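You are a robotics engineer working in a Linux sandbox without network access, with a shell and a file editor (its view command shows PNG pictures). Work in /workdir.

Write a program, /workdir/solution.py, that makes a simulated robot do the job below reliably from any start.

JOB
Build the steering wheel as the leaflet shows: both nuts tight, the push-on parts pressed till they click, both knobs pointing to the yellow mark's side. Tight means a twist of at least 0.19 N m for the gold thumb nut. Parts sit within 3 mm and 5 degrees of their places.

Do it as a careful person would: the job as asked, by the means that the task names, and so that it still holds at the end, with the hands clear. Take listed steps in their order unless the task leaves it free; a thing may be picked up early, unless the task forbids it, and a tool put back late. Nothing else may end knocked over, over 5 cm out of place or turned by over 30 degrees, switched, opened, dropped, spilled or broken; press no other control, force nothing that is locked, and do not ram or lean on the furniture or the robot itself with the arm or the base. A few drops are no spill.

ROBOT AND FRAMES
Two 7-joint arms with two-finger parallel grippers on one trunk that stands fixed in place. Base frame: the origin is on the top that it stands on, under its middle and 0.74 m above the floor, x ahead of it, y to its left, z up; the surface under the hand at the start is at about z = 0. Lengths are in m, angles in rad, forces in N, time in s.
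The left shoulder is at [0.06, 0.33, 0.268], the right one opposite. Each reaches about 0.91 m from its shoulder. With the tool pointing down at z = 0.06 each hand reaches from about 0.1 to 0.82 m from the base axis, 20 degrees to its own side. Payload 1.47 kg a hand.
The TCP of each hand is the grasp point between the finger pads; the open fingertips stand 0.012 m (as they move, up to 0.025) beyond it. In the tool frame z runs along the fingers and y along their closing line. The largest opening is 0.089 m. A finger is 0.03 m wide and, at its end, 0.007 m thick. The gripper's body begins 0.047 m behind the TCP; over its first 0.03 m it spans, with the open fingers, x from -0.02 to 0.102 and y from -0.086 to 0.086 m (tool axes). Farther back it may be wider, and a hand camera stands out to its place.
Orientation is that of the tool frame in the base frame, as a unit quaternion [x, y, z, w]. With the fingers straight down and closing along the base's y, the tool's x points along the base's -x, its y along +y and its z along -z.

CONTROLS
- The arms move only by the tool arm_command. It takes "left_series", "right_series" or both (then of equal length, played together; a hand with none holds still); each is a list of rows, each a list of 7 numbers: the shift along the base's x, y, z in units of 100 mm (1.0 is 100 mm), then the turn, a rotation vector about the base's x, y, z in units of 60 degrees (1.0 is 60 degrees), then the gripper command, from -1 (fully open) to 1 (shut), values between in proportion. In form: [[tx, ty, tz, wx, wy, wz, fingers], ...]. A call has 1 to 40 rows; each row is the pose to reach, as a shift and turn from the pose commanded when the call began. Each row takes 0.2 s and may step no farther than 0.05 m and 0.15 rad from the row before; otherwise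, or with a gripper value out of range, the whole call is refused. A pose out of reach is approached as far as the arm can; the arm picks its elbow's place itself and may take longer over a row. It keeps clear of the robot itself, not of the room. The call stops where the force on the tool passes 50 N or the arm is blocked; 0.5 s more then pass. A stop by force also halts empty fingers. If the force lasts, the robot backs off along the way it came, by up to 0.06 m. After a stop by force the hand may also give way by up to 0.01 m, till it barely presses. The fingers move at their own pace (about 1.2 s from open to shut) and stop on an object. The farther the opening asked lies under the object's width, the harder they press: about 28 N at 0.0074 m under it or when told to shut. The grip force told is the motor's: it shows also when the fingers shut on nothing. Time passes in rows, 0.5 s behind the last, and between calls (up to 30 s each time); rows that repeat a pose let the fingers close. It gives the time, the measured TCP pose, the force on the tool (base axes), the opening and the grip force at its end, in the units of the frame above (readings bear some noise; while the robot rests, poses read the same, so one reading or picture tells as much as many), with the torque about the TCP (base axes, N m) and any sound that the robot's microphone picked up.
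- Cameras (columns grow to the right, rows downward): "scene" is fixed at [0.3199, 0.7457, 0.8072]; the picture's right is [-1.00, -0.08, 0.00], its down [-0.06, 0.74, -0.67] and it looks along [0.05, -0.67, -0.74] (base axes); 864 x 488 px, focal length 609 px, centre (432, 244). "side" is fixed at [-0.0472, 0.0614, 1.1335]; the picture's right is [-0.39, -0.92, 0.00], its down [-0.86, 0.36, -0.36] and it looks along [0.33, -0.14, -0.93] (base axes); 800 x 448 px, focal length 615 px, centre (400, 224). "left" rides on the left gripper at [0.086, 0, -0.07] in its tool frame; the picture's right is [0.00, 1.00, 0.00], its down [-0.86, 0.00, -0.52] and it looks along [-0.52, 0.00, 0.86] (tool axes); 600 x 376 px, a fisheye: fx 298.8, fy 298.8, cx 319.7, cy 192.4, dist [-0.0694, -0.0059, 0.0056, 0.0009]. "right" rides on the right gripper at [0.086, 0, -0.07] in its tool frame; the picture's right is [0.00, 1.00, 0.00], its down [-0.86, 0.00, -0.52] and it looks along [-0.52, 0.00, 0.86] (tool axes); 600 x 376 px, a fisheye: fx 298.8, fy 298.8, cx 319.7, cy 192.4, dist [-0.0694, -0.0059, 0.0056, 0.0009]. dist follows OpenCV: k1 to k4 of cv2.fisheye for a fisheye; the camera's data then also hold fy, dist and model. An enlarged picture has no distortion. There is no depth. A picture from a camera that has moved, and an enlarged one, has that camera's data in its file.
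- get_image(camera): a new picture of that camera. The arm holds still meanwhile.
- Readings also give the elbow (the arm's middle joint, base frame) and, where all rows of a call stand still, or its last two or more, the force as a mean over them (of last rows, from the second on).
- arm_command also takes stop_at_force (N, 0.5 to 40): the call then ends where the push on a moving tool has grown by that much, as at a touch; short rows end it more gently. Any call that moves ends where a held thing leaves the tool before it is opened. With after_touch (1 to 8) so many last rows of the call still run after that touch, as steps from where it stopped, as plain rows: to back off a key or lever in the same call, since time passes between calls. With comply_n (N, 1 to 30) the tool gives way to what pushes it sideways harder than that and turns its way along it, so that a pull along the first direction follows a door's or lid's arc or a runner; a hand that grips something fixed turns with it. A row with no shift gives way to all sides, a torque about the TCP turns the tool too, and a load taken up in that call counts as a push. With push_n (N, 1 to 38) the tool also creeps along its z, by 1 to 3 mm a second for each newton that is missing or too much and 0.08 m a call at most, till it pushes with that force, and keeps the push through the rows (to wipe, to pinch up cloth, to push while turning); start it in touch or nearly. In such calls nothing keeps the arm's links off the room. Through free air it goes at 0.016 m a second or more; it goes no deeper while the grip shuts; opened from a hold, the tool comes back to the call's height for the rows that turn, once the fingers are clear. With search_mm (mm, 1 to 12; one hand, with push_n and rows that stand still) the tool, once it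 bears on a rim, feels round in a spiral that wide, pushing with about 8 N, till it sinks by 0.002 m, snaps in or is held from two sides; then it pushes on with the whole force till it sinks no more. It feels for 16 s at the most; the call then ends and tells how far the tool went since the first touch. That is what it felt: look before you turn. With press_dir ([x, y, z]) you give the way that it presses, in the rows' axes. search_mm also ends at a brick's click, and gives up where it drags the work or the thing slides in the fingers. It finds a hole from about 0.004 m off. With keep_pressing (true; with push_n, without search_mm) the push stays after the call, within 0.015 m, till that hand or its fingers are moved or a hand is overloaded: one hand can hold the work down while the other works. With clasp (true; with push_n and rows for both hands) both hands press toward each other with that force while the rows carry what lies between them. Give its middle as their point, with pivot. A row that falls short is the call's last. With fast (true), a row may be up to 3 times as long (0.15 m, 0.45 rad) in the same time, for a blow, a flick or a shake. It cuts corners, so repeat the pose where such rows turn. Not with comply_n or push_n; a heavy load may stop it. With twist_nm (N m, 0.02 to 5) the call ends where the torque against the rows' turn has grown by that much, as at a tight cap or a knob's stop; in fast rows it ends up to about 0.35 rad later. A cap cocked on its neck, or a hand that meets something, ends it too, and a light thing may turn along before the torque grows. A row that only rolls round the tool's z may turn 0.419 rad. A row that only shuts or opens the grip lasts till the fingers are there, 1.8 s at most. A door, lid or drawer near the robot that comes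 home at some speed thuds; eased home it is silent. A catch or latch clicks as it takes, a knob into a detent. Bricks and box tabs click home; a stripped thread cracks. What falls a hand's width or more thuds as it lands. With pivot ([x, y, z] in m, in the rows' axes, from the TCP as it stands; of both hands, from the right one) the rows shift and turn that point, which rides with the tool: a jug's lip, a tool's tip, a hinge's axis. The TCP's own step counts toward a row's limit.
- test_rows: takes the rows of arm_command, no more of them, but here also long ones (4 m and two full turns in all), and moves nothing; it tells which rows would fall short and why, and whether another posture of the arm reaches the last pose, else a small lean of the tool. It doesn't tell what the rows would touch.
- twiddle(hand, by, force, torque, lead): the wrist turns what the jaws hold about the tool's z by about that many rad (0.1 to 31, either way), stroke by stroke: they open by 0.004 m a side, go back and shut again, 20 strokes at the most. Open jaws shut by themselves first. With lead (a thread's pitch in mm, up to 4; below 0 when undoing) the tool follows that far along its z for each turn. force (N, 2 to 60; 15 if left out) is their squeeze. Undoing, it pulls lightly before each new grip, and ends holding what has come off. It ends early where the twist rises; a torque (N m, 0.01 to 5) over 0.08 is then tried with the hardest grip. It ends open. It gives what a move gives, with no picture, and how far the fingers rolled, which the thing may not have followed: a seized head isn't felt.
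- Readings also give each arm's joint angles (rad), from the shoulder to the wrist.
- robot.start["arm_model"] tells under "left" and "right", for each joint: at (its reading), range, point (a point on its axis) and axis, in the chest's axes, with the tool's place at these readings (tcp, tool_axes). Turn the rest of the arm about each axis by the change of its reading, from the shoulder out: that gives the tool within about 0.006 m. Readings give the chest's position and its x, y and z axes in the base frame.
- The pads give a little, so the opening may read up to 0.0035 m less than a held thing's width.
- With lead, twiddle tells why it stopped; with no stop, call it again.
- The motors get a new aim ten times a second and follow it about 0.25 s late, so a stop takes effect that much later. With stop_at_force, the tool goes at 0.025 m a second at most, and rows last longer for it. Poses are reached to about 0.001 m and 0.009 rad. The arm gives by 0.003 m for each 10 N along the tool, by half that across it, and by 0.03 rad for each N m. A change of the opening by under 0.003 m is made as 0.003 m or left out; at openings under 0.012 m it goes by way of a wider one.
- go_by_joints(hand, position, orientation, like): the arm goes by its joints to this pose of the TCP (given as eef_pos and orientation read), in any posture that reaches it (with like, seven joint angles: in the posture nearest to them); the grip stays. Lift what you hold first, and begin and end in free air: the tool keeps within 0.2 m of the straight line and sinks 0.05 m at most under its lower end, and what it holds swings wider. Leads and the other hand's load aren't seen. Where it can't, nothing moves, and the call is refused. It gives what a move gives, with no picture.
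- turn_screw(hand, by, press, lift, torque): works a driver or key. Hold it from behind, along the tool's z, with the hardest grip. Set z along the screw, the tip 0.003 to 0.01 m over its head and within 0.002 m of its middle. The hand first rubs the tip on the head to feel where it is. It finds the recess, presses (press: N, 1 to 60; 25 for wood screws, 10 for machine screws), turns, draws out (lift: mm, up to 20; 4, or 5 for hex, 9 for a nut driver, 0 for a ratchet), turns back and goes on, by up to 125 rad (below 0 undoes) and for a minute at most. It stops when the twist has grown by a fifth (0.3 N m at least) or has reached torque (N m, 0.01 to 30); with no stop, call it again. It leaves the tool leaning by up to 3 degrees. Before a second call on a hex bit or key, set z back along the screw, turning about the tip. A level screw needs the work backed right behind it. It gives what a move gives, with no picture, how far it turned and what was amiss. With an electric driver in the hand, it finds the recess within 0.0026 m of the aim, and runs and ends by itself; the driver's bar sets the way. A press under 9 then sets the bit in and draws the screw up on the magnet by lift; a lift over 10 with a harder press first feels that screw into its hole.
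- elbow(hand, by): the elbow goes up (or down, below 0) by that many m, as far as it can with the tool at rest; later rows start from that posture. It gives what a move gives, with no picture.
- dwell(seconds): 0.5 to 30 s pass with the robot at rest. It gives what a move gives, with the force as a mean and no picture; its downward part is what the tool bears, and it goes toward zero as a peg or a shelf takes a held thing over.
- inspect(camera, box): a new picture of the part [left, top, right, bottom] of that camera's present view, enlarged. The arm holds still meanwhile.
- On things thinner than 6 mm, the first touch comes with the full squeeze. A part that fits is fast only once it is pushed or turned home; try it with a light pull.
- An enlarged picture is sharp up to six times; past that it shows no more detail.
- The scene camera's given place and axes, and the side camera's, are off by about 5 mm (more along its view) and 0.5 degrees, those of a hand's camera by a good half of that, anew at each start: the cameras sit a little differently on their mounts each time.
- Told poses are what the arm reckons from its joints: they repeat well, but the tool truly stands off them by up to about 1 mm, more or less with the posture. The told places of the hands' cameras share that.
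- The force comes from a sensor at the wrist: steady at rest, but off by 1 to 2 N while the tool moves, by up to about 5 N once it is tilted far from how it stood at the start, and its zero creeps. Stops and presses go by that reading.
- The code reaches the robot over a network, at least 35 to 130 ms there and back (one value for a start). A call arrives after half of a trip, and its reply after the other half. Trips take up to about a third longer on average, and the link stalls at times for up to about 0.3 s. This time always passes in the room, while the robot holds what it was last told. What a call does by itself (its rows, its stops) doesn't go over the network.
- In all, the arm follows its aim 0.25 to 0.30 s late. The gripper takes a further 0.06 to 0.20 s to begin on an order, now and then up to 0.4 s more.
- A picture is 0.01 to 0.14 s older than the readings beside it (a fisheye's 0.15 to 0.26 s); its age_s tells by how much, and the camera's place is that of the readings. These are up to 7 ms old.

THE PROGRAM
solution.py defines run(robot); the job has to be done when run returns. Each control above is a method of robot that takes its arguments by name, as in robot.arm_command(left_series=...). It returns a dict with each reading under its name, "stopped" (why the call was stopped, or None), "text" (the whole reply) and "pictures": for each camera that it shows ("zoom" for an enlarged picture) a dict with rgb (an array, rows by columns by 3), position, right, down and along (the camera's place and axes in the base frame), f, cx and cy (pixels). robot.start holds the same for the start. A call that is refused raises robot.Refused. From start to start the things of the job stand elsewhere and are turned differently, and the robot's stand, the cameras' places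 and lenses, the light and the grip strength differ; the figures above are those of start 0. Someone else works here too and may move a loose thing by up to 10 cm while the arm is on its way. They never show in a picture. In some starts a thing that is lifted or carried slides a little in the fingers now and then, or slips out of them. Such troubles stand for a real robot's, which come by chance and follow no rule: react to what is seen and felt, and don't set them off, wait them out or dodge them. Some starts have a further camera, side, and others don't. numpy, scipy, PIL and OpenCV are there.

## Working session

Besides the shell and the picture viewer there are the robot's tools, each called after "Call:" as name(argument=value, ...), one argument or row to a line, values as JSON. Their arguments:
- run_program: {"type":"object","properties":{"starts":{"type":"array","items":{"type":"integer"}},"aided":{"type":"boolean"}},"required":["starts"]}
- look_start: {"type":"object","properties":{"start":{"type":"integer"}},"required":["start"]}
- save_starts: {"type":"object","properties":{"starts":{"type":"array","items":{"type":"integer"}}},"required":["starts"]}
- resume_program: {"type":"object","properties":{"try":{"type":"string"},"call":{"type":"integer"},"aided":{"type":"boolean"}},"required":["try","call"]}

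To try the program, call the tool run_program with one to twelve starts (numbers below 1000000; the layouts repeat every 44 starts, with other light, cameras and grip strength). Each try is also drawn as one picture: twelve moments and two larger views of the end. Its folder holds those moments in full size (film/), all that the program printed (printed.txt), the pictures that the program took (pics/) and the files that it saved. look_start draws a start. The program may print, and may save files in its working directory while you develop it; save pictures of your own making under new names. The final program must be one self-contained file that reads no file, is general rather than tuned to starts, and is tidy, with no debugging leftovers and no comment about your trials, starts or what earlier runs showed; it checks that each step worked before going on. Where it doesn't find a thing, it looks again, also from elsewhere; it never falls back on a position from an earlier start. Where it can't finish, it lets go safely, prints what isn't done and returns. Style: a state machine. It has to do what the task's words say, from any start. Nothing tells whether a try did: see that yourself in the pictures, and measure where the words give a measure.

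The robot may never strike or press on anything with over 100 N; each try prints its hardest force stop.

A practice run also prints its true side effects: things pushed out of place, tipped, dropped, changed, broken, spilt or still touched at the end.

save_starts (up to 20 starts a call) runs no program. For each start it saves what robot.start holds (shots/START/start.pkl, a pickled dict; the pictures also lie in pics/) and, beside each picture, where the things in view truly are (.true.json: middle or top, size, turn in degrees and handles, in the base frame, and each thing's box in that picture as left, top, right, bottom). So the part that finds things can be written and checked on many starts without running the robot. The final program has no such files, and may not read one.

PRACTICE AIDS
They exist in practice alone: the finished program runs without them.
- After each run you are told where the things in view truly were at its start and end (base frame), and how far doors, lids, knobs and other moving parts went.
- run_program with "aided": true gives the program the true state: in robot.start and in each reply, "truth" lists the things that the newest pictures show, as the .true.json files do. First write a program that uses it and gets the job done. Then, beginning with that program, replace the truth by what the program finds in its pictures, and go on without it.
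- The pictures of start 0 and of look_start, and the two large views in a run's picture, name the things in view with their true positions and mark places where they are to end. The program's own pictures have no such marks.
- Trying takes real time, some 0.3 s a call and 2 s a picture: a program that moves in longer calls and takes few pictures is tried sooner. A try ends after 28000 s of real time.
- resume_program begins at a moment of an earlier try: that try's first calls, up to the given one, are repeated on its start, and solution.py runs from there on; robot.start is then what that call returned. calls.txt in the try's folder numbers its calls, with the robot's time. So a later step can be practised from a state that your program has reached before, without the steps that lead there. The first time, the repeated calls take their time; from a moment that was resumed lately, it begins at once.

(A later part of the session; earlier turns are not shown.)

```bash
cd /workdir; ls; wc -l src/*; cat build.sh; cat src/65_scout.py
```

```text
b_inh.py
b_inh2.py
b_inh3.py
b_rec.py
ba.py
base.py
build.sh
c_fing.py
c_parts.py
c_parts2.py
c_top.py
c_wheel.py
c_z.py
delta_l.pkl
delta_r.pkl
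dev.py
e1.py
e2.py
e3.py
e4.py
e5.py
e6.py
ed.py
heights.py
ih.py
inh.pkl
ins.py
kin.py
knobs.py
leaf.py
leafmoves.py
leafviews.pkl
lg.sh
lib0.py
m_col.py
m_face.py
m_grip.py
m_small.py
m_wheel.py
mk.sh
mont.py
nuts.py
o1.txt
o2.txt
o_new.txt
odd.sh
pics
rect.py
rp.py
runs
seq.py
shots
solution.py
solution_v1.py
solution_v2.py
src
src_bak1
src_bak2
src_bak3
src_bak4
src_bak5
src_v1
src_v2
start0
t_136.py
t_136b.py
t_136c.py
t_142.py
t_142b.py
t_22.py
t_74.py
t_77.py
t_77b.py
t_a.py
t_cal.py
t_col.py
t_dead.py
t_draw.py
t_edge.py
t_find.py
t_fp.py
t_gully.py
t_hand.py
t_held.py
t_held2.py
t_hue.py
t_inh.py
t_leads.py
t_leaf.py
t_leaf2.py
t_leaf3.py
t_onwheel.py
t_plan.py
t_probe.py
t_prop.py
t_prop2.py
t_ptr.py
t_rel.py
t_route.py
t_scale.py
t_seat.py
t_self.py
t_self2.py
t_size.py
t_table.py
t_wall.py
v
verify.py
wheel_fit.pkl
x
    97 src/10_geometry.py
   143 src/20_models.py
    90 src/25_parts.py
    68 src/28_kinds.py
   222 src/30_vision.py
   228 src/40_finding.py
   236 src/50_arm.py
    88 src/55_world.py
   418 src/60_planner.py
   188 src/65_scout.py
   364 src/70_job.py
   124 src/90_dev.py
  2266 total
#!/bin/bash
# build.sh final | dev [extra.py]
cd /workdir
if [ "$1" = final ]; then cat src/[1-8]*.py > solution.py; else cat src/[1-9]*.py $2 > solution.py; fi
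python3 -c "import solution" && wc -l solution.py
# ---------------------------------------------------------------- looking round

WHEEL_TINT = (-0.76, 0.19, 0.02)
ON_TABLE = doubts(20, 0.05, 0.05, 8)


def shows_mark(view, wheel):
    """Whether the yellow mark is seen on the side where the wheel is believed to have it."""
    points = apply(wheel.pose, np.array([(0, 68, 47), (-22, 68, 47), (22, 68, 47)]) * MM)
    pixels = view.project(points)
    colours = logs(sample(view.rgb, pixels[None])[0])
    return view.shows(pixels).all() and ((colours[0] - colours[1:]) @ LOOKS['yellow'][:3]).min() > 1.2


class Scout:
    """Finds the wheel, the leaflet and the loose parts with the hand cameras."""

    def __init__(self, world, planner):
        self.world, self.planner, self.leaflet_evidence = world, planner, 0.0
        self.start_over()

    def start_over(self):
        self.lost = None            # the kind of a part that has gone astray; it may lie anyhow, also on the wheel
        self.ghosts = []            # places on the wheel where it seemed to lie, but didn't
        self.used = set()           # poses that it has been looked for from

    def unready(self):
        """The arms whose cameras haven't measured the table's colour yet, by which they judge all other colours."""
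        return [arm for arm in self.planner.arms if arm.table_hue is None]

    def knows_room(self):
        return self.world.leaflet and not self.unready()

    def knows_all(self):
        return self.knows_room() and not any(map(self.world.missing, KINDS))

    def search(self, done, weights, most, arms=(), focus=None):
        """Looks until done tells so: from where these arms are, then from wherever most of the unseen weight shows.
        With a focus, the views are aimed at that point."""
        ready = [arm for arm in arms if arm.aim.tobytes() not in self.used]
        for _ in range(most):
            if done():
                break
            try:
                arm = ready.pop(0) if ready else self.go_and_see(weights, focus)
                self.used.add(arm.aim.tobytes())
                weights *= np.where(self.in_sight(arm, arm.pose), 0.15, 1)
                self.examine(arm)
            except (Blocked, self.planner.arms[0].robot.Refused):
                continue
        return done()

    def seek(self, kind, done, arm, last_seen):
        """Searches for a lost part: round the place where it was last seen, over the table and on the wheel."""
        self.lost, weights, top = kind, np.ones(len(SPOTS)), apply(self.world.wheel.pose, Z * 0.06)
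        rounds = [(5, None), (3, top), (12, None), (3, top)]
        if last_seen is not None:
            weights += 50 * np.exp(-(norm((SPOTS - last_seen)[:, :2]) / 0.15) ** 2)
            over_wheel = self.world.wheel.distance(last_seen) < 0.06 and last_seen[2] > 0.04
            rounds.insert(0, (3, top if over_wheel else last_seen * (1, 1, 0)))
        return any(self.search(done, weights, most, [arm], focus) for most, focus in rounds)

    def viewpoints(self, arm):
        """Poses to look from; they keep close to the shoulder until it is known what stands on the table."""
        radii = (0.25, 0.4, 0.55) if self.world.leaflet else (0.25,)
        bearings, yaws = np.arange(-120, 121, 30) * DEG, np.array([90, 180, 270]) * DEG
        for radius, bearing, yaw in itertools.product(radii, bearings, yaws):
            place = arm.chain.shoulder + rot(Z * bearing) @ X * radius
            if place[0] > 0 and (not self.world.walls or self.world.walls.distance(place) > 0.15):
                yield at_height(make_pose(place, tool_axes(bearing + yaw, 20 * DEG)), 0.36)

    def lookouts(self, arm, focus):
        """Poses from which the arm's camera looks down on the point, turned all ways."""
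        for yaw in heading(self.world.table_frame()[:3, 1]) + np.arange(0, FULL, 60 * DEG):
            pose = make_pose(axes=tool_axes(yaw, 20 * DEG))
            lens = arm.lens.carried(pose)
            yield moved(pose, focus - lens.eye - 0.32 * (lens.axes[2] - 0.14 * lens.axes[1]))

    def in_sight(self, arm, pose):
        """Which spots of the table the arm's camera shows well from this pose."""
        lens, points = arm.lens.carried(pose), SPOTS + Z * 0.01
        seen = lens.shows(lens.project(points), 25) & (norm((points - lens.eye)[:, :2]) < 1.1 * lens.eye[2])
        seen[seen] = ~lens.hidden(points[seen], self.world.fixtures())
        return seen

    def go_and_see(self, weights, focus):
        if self.world.extent:
            weights = weights * np.where(self.world.on_table(SPOTS), 1, 0.3 * self.world.on_table(SPOTS, -0.12))
        options = []
        for arm in self.unready() or self.planner.arms:
            for pose in self.viewpoints(arm) if focus is None else self.lookouts(arm, focus):
                if pose.tobytes() not in self.used:
                    effort = 1 + apart(arm.pose, pose) + 0.1 * angle_between(arm.pose, pose)
                    options.append((weights[self.in_sight(arm, pose)].sum() / effort, arm, pose))
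        for _, arm, pose in sorted(options, key=lambda option: -option[0])[:20]:
            self.used.add(pose.tobytes())
            if self.planner.has_room(arm, pose) and self.planner.travel(arm, pose):
                return arm
        raise Blocked

    def examine(self, arm):
        """Takes a wide picture, and enlarged ones of whatever in it may be a missing thing."""
        world, idle = self.world, self.planner.other(arm)
        view = arm.look()
        view.blockers += [world.stand, self.planner.arm_body(idle, idle.joints)]
        if not world.wheel:
            self.find_wheel(arm, Plan(view, 46 * MM))
        if world.wheel:
            self.find_leaflet(view)
            plan = Plan(view, covered=world.fixtures())
            arm.table_hue = plan.table_hue
            world.add_table(plan.bare)
            self.find_parts(arm, plan)
            middle = world.wheel.middle
            in_full_view = view.shows(view.project(middle), 90) and norm(view.eye - middle) < 0.5
            if self.lost and world.missing(self.lost) and in_full_view:
                self.find_on_wheel(arm, self.lost)

    def find_wheel(self, arm, plan):
        for _, place in plan.leads(WHEEL_TINT, 0.07, WHEEL.span, count=2):
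            rough = settle(plan.view, Body(WHEEL, make_pose(place * (1, 1, 0))), 0.06, HALF, [], ON_TABLE)
            if rough.holds(0.5, 0.45):
                view = arm.zoom(rough.body.middle, WHEEL.span)
                match = fit(view, rough.body, ON_TABLE, 6 * MM)
                if match.holds(0.5, 0.5) and shows_mark(view, match.body):
                    return self.world.place_wheel(match.body.pose)

    def find_leaflet(self, view):
        """The leaflet leans behind the wheel; the view that shows most of it tells where."""
        guess = Body(LEAFLET, self.world.table_frame() @ make_pose(Y * 0.18, rot(X * LEAFLET_SLOPE)))
        match = settle(view, guess, 0.16, 15 * DEG, [self.world.wheel], ON_TABLE)
        if match.holds(0.5, 0.4) and match.evidence > self.leaflet_evidence:
            self.world.leaflet, self.leaflet_evidence = match.body, match.evidence

    def find_parts(self, arm, plan):
        """Seeks the missing parts on the table, the large ones first."""
        world = self.world
        for kind in sorted(KINDS, key=lambda kind: -kind.model.span):
            known = [part.body for part in world.parts if part.body] + world.assembly()[1:]
            span, reach = kind.model.span, max(0.7 * kind.model.span, 0.018)
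            known = [body for body in known if kind is not self.lost or body.model.span < 2 * span]
            for _, place in plan.leads(kind.tint, kind.blob * MM, span, known) if world.missing(kind) else ():
                if world.missing(kind) and world.on_table(place, 0.01):
                    view = arm.zoom(place, span + reach)
                    sought = (view, kind, place * (1, 1, 0), reach, world.bodies())
                    if kind is self.lost:
                        match = recognise(*sought)
                    else:
                        match = right_way_round(view, kind, foremost(rests(*sought)))
                    self.take_note(view, kind, match)

    def find_on_wheel(self, arm, kind):
        """Seeks a part that has fallen on the wheel, patch by patch."""
        world, reach = self.world, max(0.7 * kind.model.span, 0.025)
        view = arm.zoom(apply(world.wheel.pose, Z * 0.06), WHEEL.span + 0.02)
        across, along = (np.linspace(-half, half, int(1.4 * half / reach) + 2) for half in (0.13, 0.07))
        patches = [[match for match in rests(view, kind, place, reach, []) if hue_fits(view, kind, match.body)]
                   for place in apply(world.wheel.pose, list(itertools.product(across, along, [0.06])))]
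        patches = sorted(filter(None, patches), key=lambda matches: -foremost(matches).evidence)[:8]
        matches = [askew(view, matches, world.bodies()) for matches in patches]
        for match in sorted(matches, key=lambda match: -match.evidence * (0.7 if leans(match.body) else 1)):
            self.take_note(view, kind, right_way_round(view, kind, match))

    def credible(self, view, kind, match, support, share):
        """Whether a match is sound and of the kind's colour. On the wheel, where much looks alike, it takes more."""
        body, known = match.body, self.world.assembly()
        if body.raised and (match.support < 0.65 or mistaken(view, body, known)):
            return False
        return match.holds(support, share) and hue_fits(view, kind, body)

    def take_note(self, view, kind, match):
        """Notes a missing part, if the match is credible, lies clear of all that is known and has no better rival."""
        world, body = self.world, match.body
        if not (world.missing(kind) and self.credible(view, kind, match, 0.6, 0.55)):
            return
        known = [other for other in world.bodies() if other is not world.leaflet]
        crown = body.middle + (body.middle - body.footing) / 2
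        if min(other.distance(crown) for other in known) < 0 or (body.raised and view.hidden(crown[None], known)[0]):
            return
        if any(norm(body.middle - ghost) < 0.015 for ghost in self.ghosts):
            return
        rivals = [rival for rival in KINDS if rival is not kind and 0.7 < rival.model.span / kind.model.span < 1.4
                  and hue_fits(view, rival, body)]
        if all(foremost(rests(view, rival, body.footing, 5 * MM, world.bodies())).evidence < match.evidence
               for rival in rivals):
            world.missing(kind)[0].body = body
```

```bash
cd /workdir; cat t_142.py; cat t_142b.py; cat t_136.py; cat src/8*.py
```

```text
from t_136 import *
import json,glob
from PIL import Image
w,arms,pl,d=load('runs/045_start142/worlds/0099.pkl')
def pic(fn):
    p=json.load(open(fn.replace('.png','.json'))); p['rgb']=np.asarray(Image.open(fn).convert('RGB')); return p
kind=KINDS[1]; true=np.array([.269,.09,.006])
hue=None
if __name__=='__main__':
  for fn in sorted(glob.glob('runs/044_start142/pics/*_right.png')+glob.glob('runs/044_start142/pics/*_left.png')):
    n=int(fn.split('/')[-1][:3])
    if n==0: continue
    v=View(pic(fn),0.0,[w.stand],hue if 'right' in fn else None)
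    try: plan=Plan(v,covered=w.fixtures())
    except Blocked: continue
    if 'right' in fn: hue=plan.table_hue
    near=norm(plan.points-true)<0.008
    if n<137 or not plan.seen[near].any(): continue
    known=[p.body for p in w.parts if p.body and p.kind is not kind]+w.assembly()[1:]
    small=[b for b in known if b.model.span<2*kind.model.span]
    f=lambda k,c: [(round(float(s),2),(m[:2]*1e3).round().tolist()) for s,m in plan.leads(kind.tint,kind.blob*MM,kind.model.span,k,c)]
    print(fn[-13:],'bare',plan.bare[near].mean().round(2),'tint',plan.tint[near].mean(0),'\n    small',f(small,3),'\n    all',f(known,4))
from t_142 import *
sc=Scout(w,pl); w.parts[1].body=None
hue=Plan(View(pic('runs/044_start142/pics/144_right.png'),0.0,[w.stand]),covered=w.fixtures()).table_hue
calls=[l.split() for l in open('runs/044_start142/calls.txt')]
pc=[int(c[0]) for c in calls if c and c[-1] in('inspect','get_image')]
pics=[p for p in sorted(glob.glob('runs/044_start142/pics/*.png'),key=lambda p:int(p.split('/')[-1].split('_')[0])) if '/000' not in p]
P=dict(zip(pc,pics))
for c in (144,145,172,176,177,180,186,200,209,212,233,236):
    v=View(pic(P[c]),0.0,[],hue); place=v.eye+v.axes[2]*(0.006-v.eye[2])/v.axes[2,2]
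    m=recognise(v,kind,place*(1,1,0),max(.7*kind.model.span,.018),w.bodies())
    print(c,'su%.2f sh%.2f ev%.0f'%(m.support,m.share,m.evidence*1e3),(m.body.middle*1e3).round(),'tilt%.0f'%(m.body.tilt/DEG),'raised',m.body.raised,'cred',sc.credible(v,kind,m,.6,.55), 'plate dist %.1f'%(w.parts[3].body.distance(apply(m.body.pose,m.body.model.skin)).min()*1e3))
import pickle,sys,importlib.util,numpy as np
src=''.join(open(f).read() for f in sorted(__import__('glob').glob('/workdir/src/[1-8]*.py')))
exec(compile(src,'sol','exec'))
np.set_printoptions(suppress=True,precision=3,linewidth=200)
def load(fn):
    d=pickle.load(open(fn,'rb')); w=World()
    for p,(n,pose,seat) in zip(w.parts,d['parts']):
        p.body=None if pose is None else Body(p.kind.model,pose); p.seat=seat
    w.wheel=Body(WHEEL,d['wheel']); w.leaflet=Body(LEAFLET,d['leaflet']); w.add_table(d['bare'])
    st=pickle.load(open('shots/0/start.pkl','rb'))
    rd=dict(st); rd.update(d['readings'])
    class R: start=rd; Refused=Exception
    arms=[Arm(R,rd,s) for s in ('left','right')]
    return w,arms,Planner(w,arms),d
if __name__=='__main__':
    w,arms,pl,d=load('runs/045_start136/worlds/0030.pkl')
    print(w.extent[1:], w.leaflet.pose[:3,3], [a.chain.shoulder for a in arms])
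    part=w.parts[0]; obs=pl.surroundings(part); pinch=part.kind.pinch
    for arm in arms:
      for closing in closings(part):
        grip=grip_pose(pinch,closing,0,0,(pinch.middle[2]-pinch.tips[0])*MM)
        st=pl.pickup(arm,part,grip,pinch.width*MM,obs[arm])
        goal=w.seat_pose(part.kind,(0,0),0)@grip
        en=pl.station(arm,goal,[(pinch.width+5)*MM],obs[arm])
        print(arm.side,closing,'start',np.array(tool_angles(part.body.pose@grip))/DEG,st,'\n    end',np.array(tool_angles(goal))/DEG,en, arm.chain.solve(goal))
    for pad in PADDINGS:
        pl.padding=pad; print(pad,pl.mounting(part,(0,0),obs,arms))cat: 'src/8*.py': No such file or directory
```

```bash
cd /workdir; cat src/70_job.py; cat src/40_finding.py
```

```text
# ---------------------------------------------------------------- the job

MOST_TRIES = 30             # rounds of planning for one part
OVER_RIM = 12 * MM          # a part is lined up this far above its seat's rim
NUT_TORQUE = 0.25
NUT_RUN = 22                # a nut that is tight after fewer rad than this has jammed on its way


class State(enum.Enum):
    SURVEY, CHOOSE, FIND, PLAN, APPROACH, GRASP, SET_DOWN, CARRY, ALIGN, INSERT, FASTEN, CHECK, PRESS, TURN = range(14)
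    DROPPED, BLOCKED, FINISH, DONE = range(14, 18)


class Job:
    """Each state is a method of the same name that returns the next state."""

    def __init__(self, robot):
        readings = dict(robot.start)
        self.robot, self.world = robot, World()
        self.arms = [Arm(robot, readings, side) for side in ('left', 'right')]
        self.planner = Planner(self.world, self.arms)
        self.scout = Scout(self.world, self.planner)
        self.arm, self.part, self.seat, self.way = self.arms[0], None, None, None
        self.visits = collections.Counter()         # of each state, for the present part
        self.last_seen, self.felt_home, self.skew, self.rolled = None, False, 0.0, 0.0

    def run(self):
        state = State.SURVEY
        while state is not State.DONE:
            self.visits[state] += 1
            try:
                state = getattr(self, state.name.lower())()
            except Dropped:
                state = State.DROPPED
            except (Blocked, self.robot.Refused):
                state = State.BLOCKED
            except Exception as error:
                print(f'The step {state.name} failed: {error!r}')
                state = State.DONE if state is State.FINISH else State.BLOCKED

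    @property
    def kind(self):
        return self.part.kind

    # Finding

    def survey(self):
        world, scout = self.world, self.scout
        for arm in self.arms:
            arm.calibrate()
        ahead = np.exp(-(norm(SPOTS - X * 0.35) / 0.3) ** 2)
        if not scout.search(lambda: world.wheel, ahead, 20, self.arms):
            return State.FINISH
        scout.start_over()
        scout.search(scout.knows_all, np.ones(len(SPOTS)), 16, self.arms)
        return State.CHOOSE if scout.search(scout.knows_room, np.ones(len(SPOTS)), 16) else State.FINISH

    def choose(self):
        """Takes up the leaflet's next step, with the part that lies nearest to a free seat of its kind."""
        world = self.world
        kind = next((part.kind for part in world.parts if not part.seat), None)
        if kind is None:
            return State.FINISH
        parts = [part for part in world.parts if part.kind is kind]
        free = set(kind.seats) - {part.seat for part in parts}
        pairs = [(part, seat) for part in parts if not part.seat for seat in free]
        self.part, self.seat = min(pairs, key=lambda pair: apart(pair[0].body.pose, world.seat_pose(kind, pair[1]))
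                                   if pair[0].body else np.inf)
        self.visits.clear()
        self.scout.start_over()
        self.last_seen, self.felt_home = None, False
        return State.PLAN if self.part.body else State.FIND

    def find(self):
        """Looks for the part, or for another of its kind that isn't known yet."""
        world, self.part.body = self.world, None
        spare = [part for part in world.missing(self.kind) if part is not self.part]
        if self.scout.seek(self.kind, lambda: len(world.missing(self.kind)) <= len(spare), self.arm, self.last_seen):
            self.part = self.part if self.part.body else spare[0]
            return State.PLAN
        if not self.scout.ghosts or self.visits[State.FIND] > MOST_TRIES / 2:
            return State.FINISH
        self.scout.start_over()
        return State.FIND

    def lose(self):
        """Gives up the belief in where the part lies."""
        body, self.part.body = self.part.body, None
        self.last_seen = body.middle
        self.scout.ghosts += [body.middle] * bool(body.raised)
        return State.FIND

    def look_closely(self, reach):
        """Finds the part again within reach of where it is believed to lie, and tells whether it is there."""
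        kind, believed = self.kind, self.part.body
        view = self.arm.zoom(believed.middle, kind.model.span + reach)
        match = recognise(view, kind, believed.footing, reach, self.world.bodies(self.part), believed)
        there = self.scout.credible(view, kind, match, 0.45, 0.3)
        self.part.body = turned_like(kind, match.body, believed) if there else believed
        return there

    # Picking

    def plan(self):
        if self.visits[State.PLAN] > MOST_TRIES:
            return State.FINISH
        self.way = self.planner.best(self.part, self.seat)
        if not self.way:
            return self.lose() if self.visits[State.FIND] < 8 else State.FINISH
        self.arm = self.way.arm
        return State.APPROACH

    def approach(self):
        """Comes down over the part in two stages and looks from each; if it isn't as thought, plans anew."""
        arm, way, planner = self.arm, self.way, self.planner
        idle, planned = planner.other(arm), self.part.body.pose @ way.grip
        if not (planner.travel(idle, planner.parking(idle)) and planner.travel(arm, planner.way_up(planned, HOVER))):
            raise Blocked
        for height, least_opening, reach in ((HOVER, 0.05, 0.02), (0.035, 0, 0.008)):
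            arm.grip(max(way.opening, least_opening))
            arm.move(planner.way_up(self.part.body.pose @ way.grip, height), CAREFUL)
            if not self.look_closely(reach):
                return self.lose()
            pose = self.part.body.pose @ way.grip
            if norm((pose - planned)[:3, 3]) > 0.015 or angle_between(pose, planned) > 12 * DEG:
                return State.PLAN
            station = planner.pickup(arm, self.part, way.grip, way.width, self.world.obstacles(self.part))
            if not station:
                self.part.failed.append(pose)
                return State.PLAN
            way.opening = station.opening
        arm.grip(way.opening)
        return State.GRASP

    def grasp(self):
        """Comes down on the part and shuts the fingers. A nut that has caught on its stud already isn't lifted."""
        arm, way_up, pose = self.arm, self.planner.way_up, self.part.body.pose @ self.way.grip
        if not arm.reaches([way_up(pose, LEAD_IN), pose]):
            raise Blocked
        arm.move(way_up(pose, LEAD_IN), GENTLE)
        if arm.touch(pose, 5, 4 * MM):
            arm.move(way_up(arm.aim, 1.5 * MM))
            if norm((arm.aim - pose)[:3, 3]) > 5 * MM:
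                raise Blocked
        arm.grip(0)
        if abs(arm.gap - self.way.width) > 3.5 * MM:
            arm.grip(self.way.opening)
            raise Blocked
        on_stud = self.kind.fastening == 'screw' and self.world.at_seat(self.part, self.seat)
        arm.load, self.part.body = Body(self.kind.model, inverse(self.way.grip)), None
        if on_stud and arm.tug():
            return State.FASTEN
        self.visits[State.INSERT], self.rolled = 0, 0.0
        arm.move(way_up(arm.aim, LEAD_IN), GENTLE)
        return State.SET_DOWN if self.way.turn is None else State.CARRY

    def bring(self, goal):
        """Takes the load to the goal, low over the table where that can be done."""
        poses = self.planner.low_route(self.arm, goal, self.part)
        if poses and self.arm.reaches(poses[::-max(len(poses) // 8, 1)][::-1]):
            self.arm.follow(poses, CAREFUL)
        elif not self.planner.travel(self.arm, goal, self.part):
            raise Blocked

    def set_down(self):
        """Lays the part on a free spot of the table and looks how it has come to rest."""
        arm = self.arm
        self.bring(moved(self.way.goal, Z * 0.02))
        arm.touch(moved(self.way.goal, Z * -0.004), 3, 3 * MM)
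        self.part.body = self.planner.fallen(self.kind, arm.held)
        self.part.laid.append(self.part.body.footing)
        arm.release(12 * MM)
        arm.rise(HOVER)
        arm.grip(max(arm.opening, 0.05))
        return State.PLAN if self.look_closely(0.025) else self.lose()

    # Mounting

    @property
    def seated(self):
        return Body(self.kind.model, self.world.seat_pose(self.kind, self.seat, self.way.turn or 0.0))

    def goal(self, height=0.0):
        """The tool's pose with the load this far above its seat."""
        return moved(self.seated.pose @ inverse(self.arm.load.pose), Z * height)

    def height_left(self):
        return self.arm.pose[2, 3] - self.goal()[2, 3]

    def over_rim(self):
        return self.goal((self.kind.rim - self.kind.foot) * MM + OVER_RIM)

    def carry(self):
        self.bring(self.over_rim())
        return State.ALIGN

    def look_at_seat(self, hider):
        """A picture of the seat, by which the wheel's place is set right. The hider covers some of it."""
        world = self.world
        view = self.arm.zoom(self.seated.pose[:3, 3], self.kind.model.span + 0.05)
        carrier, inside = world.carrier(self.kind)
        match = pinpoint(view, carrier, [*inside, hider])
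        if match.holds(0.45 if apart(match.body.pose, carrier.pose) < 6 * MM else 0.6, 0.08):
            world.place_wheel(match.body.pose)
            view.eye = view.eye - Z * (match.body.middle - carrier.middle)[2]
        return view

    def align(self):
        """Measures the part in the fingers and its seat in one picture, and moves until they are in line."""
        arm = self.arm
        for _ in range(4):
            view = self.look_at_seat(arm.held)
            match = in_fingers(view, arm.held, arm.pose[:3, :3])
            if match.holds(0.35, 0.15):
                held = pointing(view, match.body) if self.kind.pointer else match.body
                arm.load = held.at(inverse(arm.pose) @ held.pose)
            elif self.visits[State.BLOCKED] < 2:
                raise Blocked
            corners = apply(arm.load.pose, self.kind.model.corners)
            error = norm((apply(self.over_rim(), corners) - apply(arm.pose, corners))[:, :2]).max()
            arm.move(self.over_rim(), GENTLE)
            if error < 2.5 * MM:
                break
        return State.INSERT

    def insert(self):
        """Lowers the part until it bears, and feels for the hole if it stands on the rim.
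        A nut that gave no sign, or sank as low as beside its stud, counts only if its thread has caught."""
        arm, fastening = self.arm, self.kind.fastening
        arm.sounds.clear()
        arm.touch(self.goal(-6 * MM))
        if fastening != 'screw' and self.height_left() < 2.6 * MM:
            return State.FASTEN
        found = arm.push(6, search_mm=3)['stopped']
        if fastening == 'screw' and not (found and self.height_left() > 1.5 * MM):
            found = arm.tug()
        elif fastening == 'press':
            found = found or self.height_left() < 3.5 * MM
        elif fastening == 'lay' and found:
            arm.touch(self.goal(-6 * MM))
        if found and self.height_left() < (3 if fastening == 'lay' else 7) * MM:
            return State.FASTEN
        arm.withdraw(self.over_rim()[2, 3] - arm.pose[2, 3])
        if self.visits[State.INSERT] > 2:
            raise Blocked
        return State.ALIGN

    def fasten(self):
        """Screws a nut tight, and lets go. A push-on part is pressed only when it has been seen to stand right."""
        self.felt_home = self.screw() if self.kind.fastening == 'screw' else self.kind.fastening == 'lay'
        self.let_go()
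        return State.CHECK

    def let_go(self):
        self.arm.load = None
        self.arm.grip(max(self.arm.opening, self.way.width + 5 * MM))
        self.arm.withdraw(0.04)

    def screw(self):
        """Runs the nut down its stud and tells whether it got tight at the foot. One that has jammed is undone."""
        arm = self.arm
        for _ in range(4):
            reply = arm.twiddle(by=31, force=15, torque=NUT_TORQUE, lead=1.0)
            self.rolled += abs(reply['fingers rolled'])
            if 'rose to the torque' in reply['text']:
                if self.rolled >= NUT_RUN:
                    return True
                arm.twiddle(by=-self.rolled - 3, force=40, torque=2 * NUT_TORQUE, lead=-1.0)
                self.rolled = 0.0
                break
            if arm.gap < self.way.width or self.rolled > 2 * NUT_RUN:
                break
        return False

    def check(self):
        """Looks how the part sits. It is pressed or turned if need be, and taken again if it is off its seat."""
        kind, visits = self.kind, self.visits
        self.arm.grip(max(self.arm.opening, 0.05))
        view = self.look_at_seat(self.seated)
        match = settle(view, self.seated, 5 * MM, 20 * DEG * (kind.period > 0), [], doubts(4, 3, 2, 6))
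        body = pointing(view, match.body) if kind.pointer else match.body
        offset, self.last_seen = body.middle - self.seated.middle, body.middle
        self.skew = wrap(heading(body.pose[:3, 0]) - heading(self.seated.pose[:3, 0])) * kind.pointer
        slack, tilt = (3.5 * MM, 2.5 * DEG) if kind.fastening == 'lay' else (4.5 * MM, 7 * DEG)
        in_line = match.holds(0.45, 0.3) and norm(offset[:2]) < slack and body.tilt < tilt
        clicked = 'snap' in self.arm.sounds
        crooked = clicked and abs(self.skew) > 4 * DEG and visits[State.FASTEN] < 3
        if self.felt_home and not crooked and (in_line or kind.fastening != 'lay' or visits[State.CHECK] > 2):
            self.part.seat = self.seat
            return State.CHOOSE
        if in_line and not crooked and kind.fastening == 'press' and visits[State.PRESS] < visits[State.FASTEN]:
            return State.TURN if abs(self.skew) > 1.8 * DEG and not clicked and visits[State.TURN] < 5 else State.PRESS
        self.part.body, self.felt_home = body if match.holds() else None, False
        return State.PLAN if self.part.body else State.FIND

    def press(self):
        """Presses the part with the tips of the shut fingers, ever harder until it clicks."""
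        arm = self.arm
        top = self.seated.pose[:3, 3] + Z * (self.kind.model.high[2] + fingertip(0))
        top = make_pose(top, tool_axes(tool_angles(arm.aim)[0]))
        arm.grip(0)
        arm.move(moved(top, Z * 0.012), GENTLE)
        arm.touch(moved(top, Z * -0.004))
        for force in (20, 30, 38):
            if 'snap' not in arm.sounds:
                arm.push(force, slant=0.35)
        if 'snap' not in arm.sounds:
            arm.shove(-2.5 * MM, 3)
        self.felt_home = 'snap' in arm.sounds
        arm.withdraw(0.03)
        return State.CHECK

    def turn(self):
        """Takes a knob by its sides again and turns it by what its pointer is off; once it has clicked it is fast."""
        arm, pose = self.arm, self.seated.pose @ self.way.grip
        arm.grip(self.way.width + 6 * MM)
        arm.move(moved(pose, Z * 0.022), GENTLE)
        if not arm.touch(moved(pose, Z * 2 * MM), 5, 4 * MM):
            arm.grip(0)
            arm.follow([moved(arm.aim, turn=Z * -self.skew, pivot=self.seated.middle)], twist_nm=0.1)
        self.let_go()
        return State.CHECK

    # Mishaps and the end

    def dropped(self):
        arm = self.arm
        self.last_seen, arm.load = arm.held.middle, None
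        arm.grip(0.05)
        return State.FIND

    def blocked(self):
        """Draws back. A load is put down again, and a grasp that has failed isn't preferred next time."""
        arm = self.arm
        if self.visits[State.BLOCKED] > MOST_TRIES or not self.part:
            return State.FINISH
        rise = max(np.clip(arm.aim[2, 3] + 0.03, 0.11, 0.16) - arm.aim[2, 3], 0)
        way_up = [self.planner.way_up(arm.aim, height) for height in (min(rise, LEAD_IN), rise)]
        arm.follow(way_up, CAREFUL, stop_at_force=20)
        if arm.load:
            self.way = self.planner.putting_back(arm, self.part)
            return State.SET_DOWN if self.way else State.FINISH
        if not self.part.body:
            return State.CHECK if self.felt_home else State.FIND
        self.part.failed += [self.part.body.pose @ self.way.grip] if self.way else []
        return State.PLAN

    def finish(self):
        for arm in self.arms:
            try:
                if arm.load:
                    arm.touch(at_height(arm.aim, 0), 3, 5 * MM)
                    arm.release()
                    arm.rise(0.05)
                self.planner.travel(arm, self.planner.parking(arm))
            except (Dropped, Blocked, self.robot.Refused):
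                arm.load = None
        undone = [part.kind.name for part in self.world.parts if not part.seat]
        print('Not mounted: ' + ', '.join(undone) if undone else 'The steering wheel is built.')
        return State.DONE


def run(robot):
    Job(robot).run()
# ---------------------------------------------------------------- finding things

CELL = 2.5 * MM
FLOOR = np.stack([*np.meshgrid(np.arange(-0.15, 0.95, CELL), np.arange(-0.9, 0.9, CELL), indexing='ij')], -1)
SPOTS = np.pad(FLOOR[::10, ::10].reshape(-1, 2), ((0, 0), (0, 1)))
FIRMLY_HELD = np.array([1.2 * MM, 0.5 * MM, 1 * MM, 0.2 * DEG, 0.3 * DEG, 4 * DEG])     # doubts along the tool's axes
LOOSELY_HELD = FIRMLY_HELD * (2, 1, 2, 2, 12, 1)
TINT_WEIGHTS = np.array([0.3, 1, 1], np.float32)


def doubts(level, height, tilt, turn):
    """A spread for fit, from mm and degrees."""
    return np.array([level * MM, level * MM, height * MM, tilt * DEG, tilt * DEG, turn * DEG])


def tints(rgb):
    red, green, blue = np.moveaxis(logs(rgb), -1, 0)
    return np.stack([(red + green + blue) / 3, red - green, blue - green], -1)


def blur(cells, width):
    """A Gaussian blur over a plan of the table; a wide one is done on a coarser grid."""
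    cells, shrink = cells.astype(np.float32), max(int(width / CELL / 3), 1)
    small = cv2.resize(cells, None, fx=1 / shrink, fy=1 / shrink, interpolation=cv2.INTER_AREA)
    return cv2.resize(cv2.GaussianBlur(small, (0, 0), width / CELL / shrink), cells.shape[1::-1])


class Plan:
    """A wide picture laid flat at a height: where it shows bare table, and how the rest differs from that."""

    def __init__(self, view, height=6 * MM, covered=()):
        self.view, self.points = view, np.dstack([FLOOR, np.full(FLOOR.shape[:2], height)])
        self.pixels = view.project(self.points)
        sight = self.points - view.eye
        self.seen = view.shows(self.pixels) & (norm(sight[..., :2]) < -1.3 * sight[..., 2])
        self.seen &= sample(view.silhouette(covered, 1 * MM), self.pixels) == 0
        tint = tints(sample(view.rgb, self.pixels))
        smooth = blur(tint, 3 * MM)
        if view.table_hue is None:
            central = self.seen & (abs(FLOOR - (0.3, 0)) < (0.22, 0.55)).all(-1)
        else:
            central = self.seen & (norm(smooth[..., 1:] - view.table_hue) < 0.15)
        if central.sum() < 500:
            raise Blocked
        typical, shading = np.median(smooth[central], 0), np.zeros(2)
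        for tolerance in (0.12, 0.08, 0.07, 0.06):
            darker = np.clip(smooth[..., :1] - typical[0], -1, 0.2)
            self.bare = self.seen & (norm(smooth[..., 1:] - typical[1:] - darker * shading) < tolerance)
            values = smooth[self.bare & central]
            typical, spread = np.median(values, 0), np.cov(values.T)
            shading = spread[0, 1:] / spread[0, 0]
        self.table_hue = typical[1:]
        self.bare = cv2.morphologyEx(self.bare.astype(np.uint8), cv2.MORPH_OPEN, np.ones((5, 5))) > 0
        self.nearness = blur(self.bare, 50 * MM)
        self.tint = tint - blur(tint * self.bare[..., None], 50 * MM) / (self.nearness[..., None] + 1e-4)

    def leads(self, tint, blob, span, known=(), count=3):
        """The middles of the patches most like a thing of this tint and size, with their scores."""
        usable = self.seen & ~self.bare & (self.nearness > 0.1)
        usable &= sample(self.view.silhouette(known, 3 * MM), self.pixels) == 0
        key, shade = np.float32(tint) * TINT_WEIGHTS, blur(self.tint, min(0.25 * blob, 6 * MM))[usable] * TINT_WEIGHTS
        along = shade @ key / (key @ key)
        across = norm(shade - along[:, None] * key) / norm(key)
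        like = np.zeros(usable.shape)
        like[usable] = np.clip(np.minimum(along, 2.5 - along).clip(None, 1) - across, 0, 1)
        score = (blur(like, 0.6 * blob) - blur(like, 1.8 * blob))[usable]
        points, like, found = self.points[usable], like[usable] + 1e-6, []
        while len(found) < count and score.max(initial=0) > 0.08:
            peak = middle = points[score.argmax()]
            for _ in range(4):
                near = norm(points - middle) < span
                middle = like[near] @ points[near] / like[near].sum()
            found.append((score.max(), middle))
            score[(norm(points - middle) < span + blob / 2) | (norm(points - peak) < blob)] = 0
        return found


def hue_fits(view, kind, body):
    """Whether the picture has the kind's colour where the body lies."""
    inside = (view.silhouette([body]) > view.silhouette(()))
    if not inside.any():
        return False
    hue, wanted = np.median(tints(view.rgb[inside])[:, 1:], 0) - view.table_hue, np.array(kind.tint[1:])
    strength = np.clip(hue @ wanted / (wanted @ wanted), 0.45, 1.6)
    return norm(hue - strength * wanted) < max(0.2, 0.1 + 0.22 * strength * norm(wanted))


def settle(view, body, reach, turn, others, spread):
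    """The best match of a body that lies within reach and within a turn of where it is believed to lie."""
    step = max(body.model.span / 16, 1.5 * MM, 1.5 / view.scale(body.middle), reach / 14)
    count = int(turn * body.model.span / step / 1.3)
    body = scan(view, body, reach, step, np.linspace(-turn, turn, 2 * count + 1) if count else [0], others)
    flips = (0, HALF) if turn >= HALF else (0,)
    return strongest(fit(view, body.moved(turn=Z * flip), spread, 1.3 * step, others) for flip in flips)


def pinpoint(view, body, others):
    """The same for a body that is nearly where it is believed to be. Edges that run side by side offer false matches,
    so the best one is tried against its neighbours."""
    spread = doubts(4, 1, 0.2, 2)
    best = strongest([fit(view, body, spread, 2.5 * MM, others), settle(view, body, 6 * MM, 3 * DEG, others, spread)])
    for step in (3 * MM, 1.5 * MM):
        neighbours = [best.body.moved(side * step) for side in (X, -X, Y, -Y)]
        best = strongest([best, *[fit(view, neighbour, spread, 0.85 * step, others) for neighbour in neighbours]])
    return best


def locate(view, body, reach, turn, others):
    """The same for a body that rests at a known height, which tells its distance better than its apparent size."""
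    match = settle(view, body, reach, turn, others, doubts(8, 2, 0.1, 8))
    sight = match.body.middle - view.eye
    return replace(match, body=match.body.moved(sight * (body.middle - match.body.middle)[2] / sight[2]))


def in_fingers(view, held, axes):
    """The best match of a held body, which may have slid along the fingers or tilted between them."""
    slid = foremost(fit(view, held.moved(axes @ (across, 0, along) * MM), FIRMLY_HELD, 2 * MM, axes=axes)
                    for along in (0, 3, 6, 9, 12) for across in (0, -2.5, 2.5))
    closing = axes[:, 1]
    centred = slid.body.moved(closing * ((held.middle - slid.body.middle) @ closing))
    slid = strongest([slid, *[fit(view, centred.moved(closing * side * MM), FIRMLY_HELD, 0.9 * MM, axes=axes)
                              for side in (0, -1, 1)]])
    tilted = foremost(fit(view, slid.body.moved(turn=closing * tilt * DEG), LOOSELY_HELD, 3 * MM, axes=axes)
                      for tilt in (0, -5, 5, -11, 11))
    return tilted if tilted.support > slid.support + 0.15 else slid


def end_face(view, body, height):
    """Points on an end of a cap or knob, in its own frame, and their tints in the picture."""
    grid = np.mgrid[-7:7.1:0.2, -7:7.1:0.2].reshape(2, -1).T * MM
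    grid = grid[norm(grid) < 7 * MM]
    points = apply(body.pose, np.c_[grid, np.full(len(grid), height)])
    return grid, tints(sample(view.rgb, view.project(points)[None])[0])


def pointing(view, knob):
    """The knob turned as the long axis of the stripe on its top shows; as it is, if no stripe is seen."""
    grid, shades = end_face(view, knob, knob.model.high[2])
    difference = norm(shades[:, 1:] - np.median(shades[:, 1:], 0))
    stripe = np.clip(difference / (np.percentile(difference, 96) + 1e-9) * 3 - 1, 1e-9, 1)
    spreads, axes = np.linalg.eigh(np.cov(grid.T, aweights=stripe))
    if spreads[1] < 4 * spreads[0]:
        return knob
    return knob.moved(turn=knob.pose[:3, 2] * (heading(axes[:, 1] * np.sign(stripe @ grid @ axes[:, 1])) - np.pi / 2))


def right_way_round(view, kind, match):
    """The outline of a cap or knob hardly tells its ends apart, but only its foot has a dark bore."""
    body = match.body
    sight = unit(apply(inverse(body.pose), view.eye) - body.model.middle)
    if kind.pinch.closing is not None or kind.fastening != 'press' or abs(sight[2]) < 0.35:
        return match
    grid, shades = end_face(view, body, body.model.high[2] * (sight[2] > 0))
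    bored = np.percentile(shades[norm(grid) < 4.5 * MM, 0], 20) < np.median(shades[norm(grid) > 5.5 * MM, 0]) - 0.22
    body = body.moved(turn=body.pose[:3, 0] * HALF * (bored == (sight[2] > 0)))
    return replace(match, body=pointing(view, body) if kind.pointer and body.tilt < 40 * DEG else body)


def turned_like(kind, body, other):
    """The body turned about its own axis, as far as that makes no difference, to stand most like the other."""
    turning = body.pose[:3, :3].T @ other.pose[:3, :3]
    turn = np.arctan2(turning[1, 0] - turning[0, 1], turning[0, 0] + turning[1, 1])
    if kind.period and not (kind.pointer and body.tilt > 40 * DEG):
        turn = round(turn / kind.period) * kind.period
    return body.moved(turn=body.pose[:3, 2] * turn)


def has_heading(kind, body):
    """Whether a turn about the upright changes how the part looks."""
    return kind.period > 0 or abs(body.pose[2, 2]) < 0.9


def leans(body):
    """Whether the body lies neither flat nor on a side."""
    return 0.1 < abs(body.pose[2, 2]) < 0.99


def rests(view, kind, place, reach, others):
    """The best matches of the kind near the place, one for each way it can rest there."""
    bodies = [Body(kind.model, kind.model.resting(rot(rest), place)) for rest in kind.rests]
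    return [locate(view, body, reach, HALF * has_heading(kind, body), others) for body in bodies]


def landed(view, match, supports):
    """A small part shifted along the line of sight, as far as its apparent size allows, to where it comes to bear on
    something. The match is void if the part stays in the air, or sinks into the table."""
    body = match.body
    supports = [other for other in supports if other.distance(body.middle) < body.model.span + 0.03]
    skin = apply(body.pose, body.model.skin)
    shifts = np.outer(np.linspace(-0.03, 0.03, 25), body.middle - view.eye)
    gaps = np.array([min([(skin + shift)[:, 2].min(), *[other.distance(skin + shift).min() for other in supports]])
                     for shift in shifts])
    if gaps.min() > 0.4 * body.model.span or (skin + shifts[0])[:, 2].min() < -3 * MM:
        return Match(body)
    first = (gaps < -0.5 * MM).argmax()
    return replace(match, body=body.moved(shifts[first - 1])) if first and body.model.span < 0.05 else match


def mistaken(view, body, known):
    """Whether the body only stands in for a known thing, or a feature of one, of its colour and about its size."""
    look, span = body.model.solids[0].look, body.model.span
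    alike = [apply(other.pose, solid.centre) for other in known for solid in other.model.solids
             if solid.look == look and 0.4 < norm(solid.half) / span < 2]
    sight = unit(body.middle - view.eye)
    return any(norm(np.cross(point - view.eye, sight)) < 0.6 * span for point in alike)


def askew(view, matches, supports):
    """The best match, near those given, of a body that may lie tilted and at a height that isn't known."""
    tilts = [np.zeros(3), *[rot(Z * bearing) @ X * 20 * DEG for bearing in np.arange(0, FULL, 60 * DEG)]]
    reach = 2 * MM + 0.12 * matches[0].body.model.span
    level = foremost(fit(view, match.body, doubts(6, 12, 0.1, 10), reach) for match in matches)
    tilted = strongest(fit(view, match.body.moved(turn=tilt), doubts(6, 12, 15, 10), reach)
                       for match in matches for tilt in tilts)
    return landed(view, tilted if tilted.support > level.support + 0.12 else level, supports)


def recognise(view, kind, place, reach, others, believed=None):
    """The best match of the kind near the place. Unless it is plainly flat on the table, it may lie on something."""
    raised = place[2] > 3 * MM
    hiders = [] if raised else others
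    matches = [locate(view, believed, reach, 12 * DEG * has_heading(kind, believed), hiders)] if believed else []
    matches += rests(view, kind, place, reach, hiders)
    flat = foremost(matches)
    other = flat if flat.support > 0.75 and not raised else askew(view, matches, others)
    return right_way_round(view, kind, other if raised or other.support > flat.support + 0.2 else flat)
```

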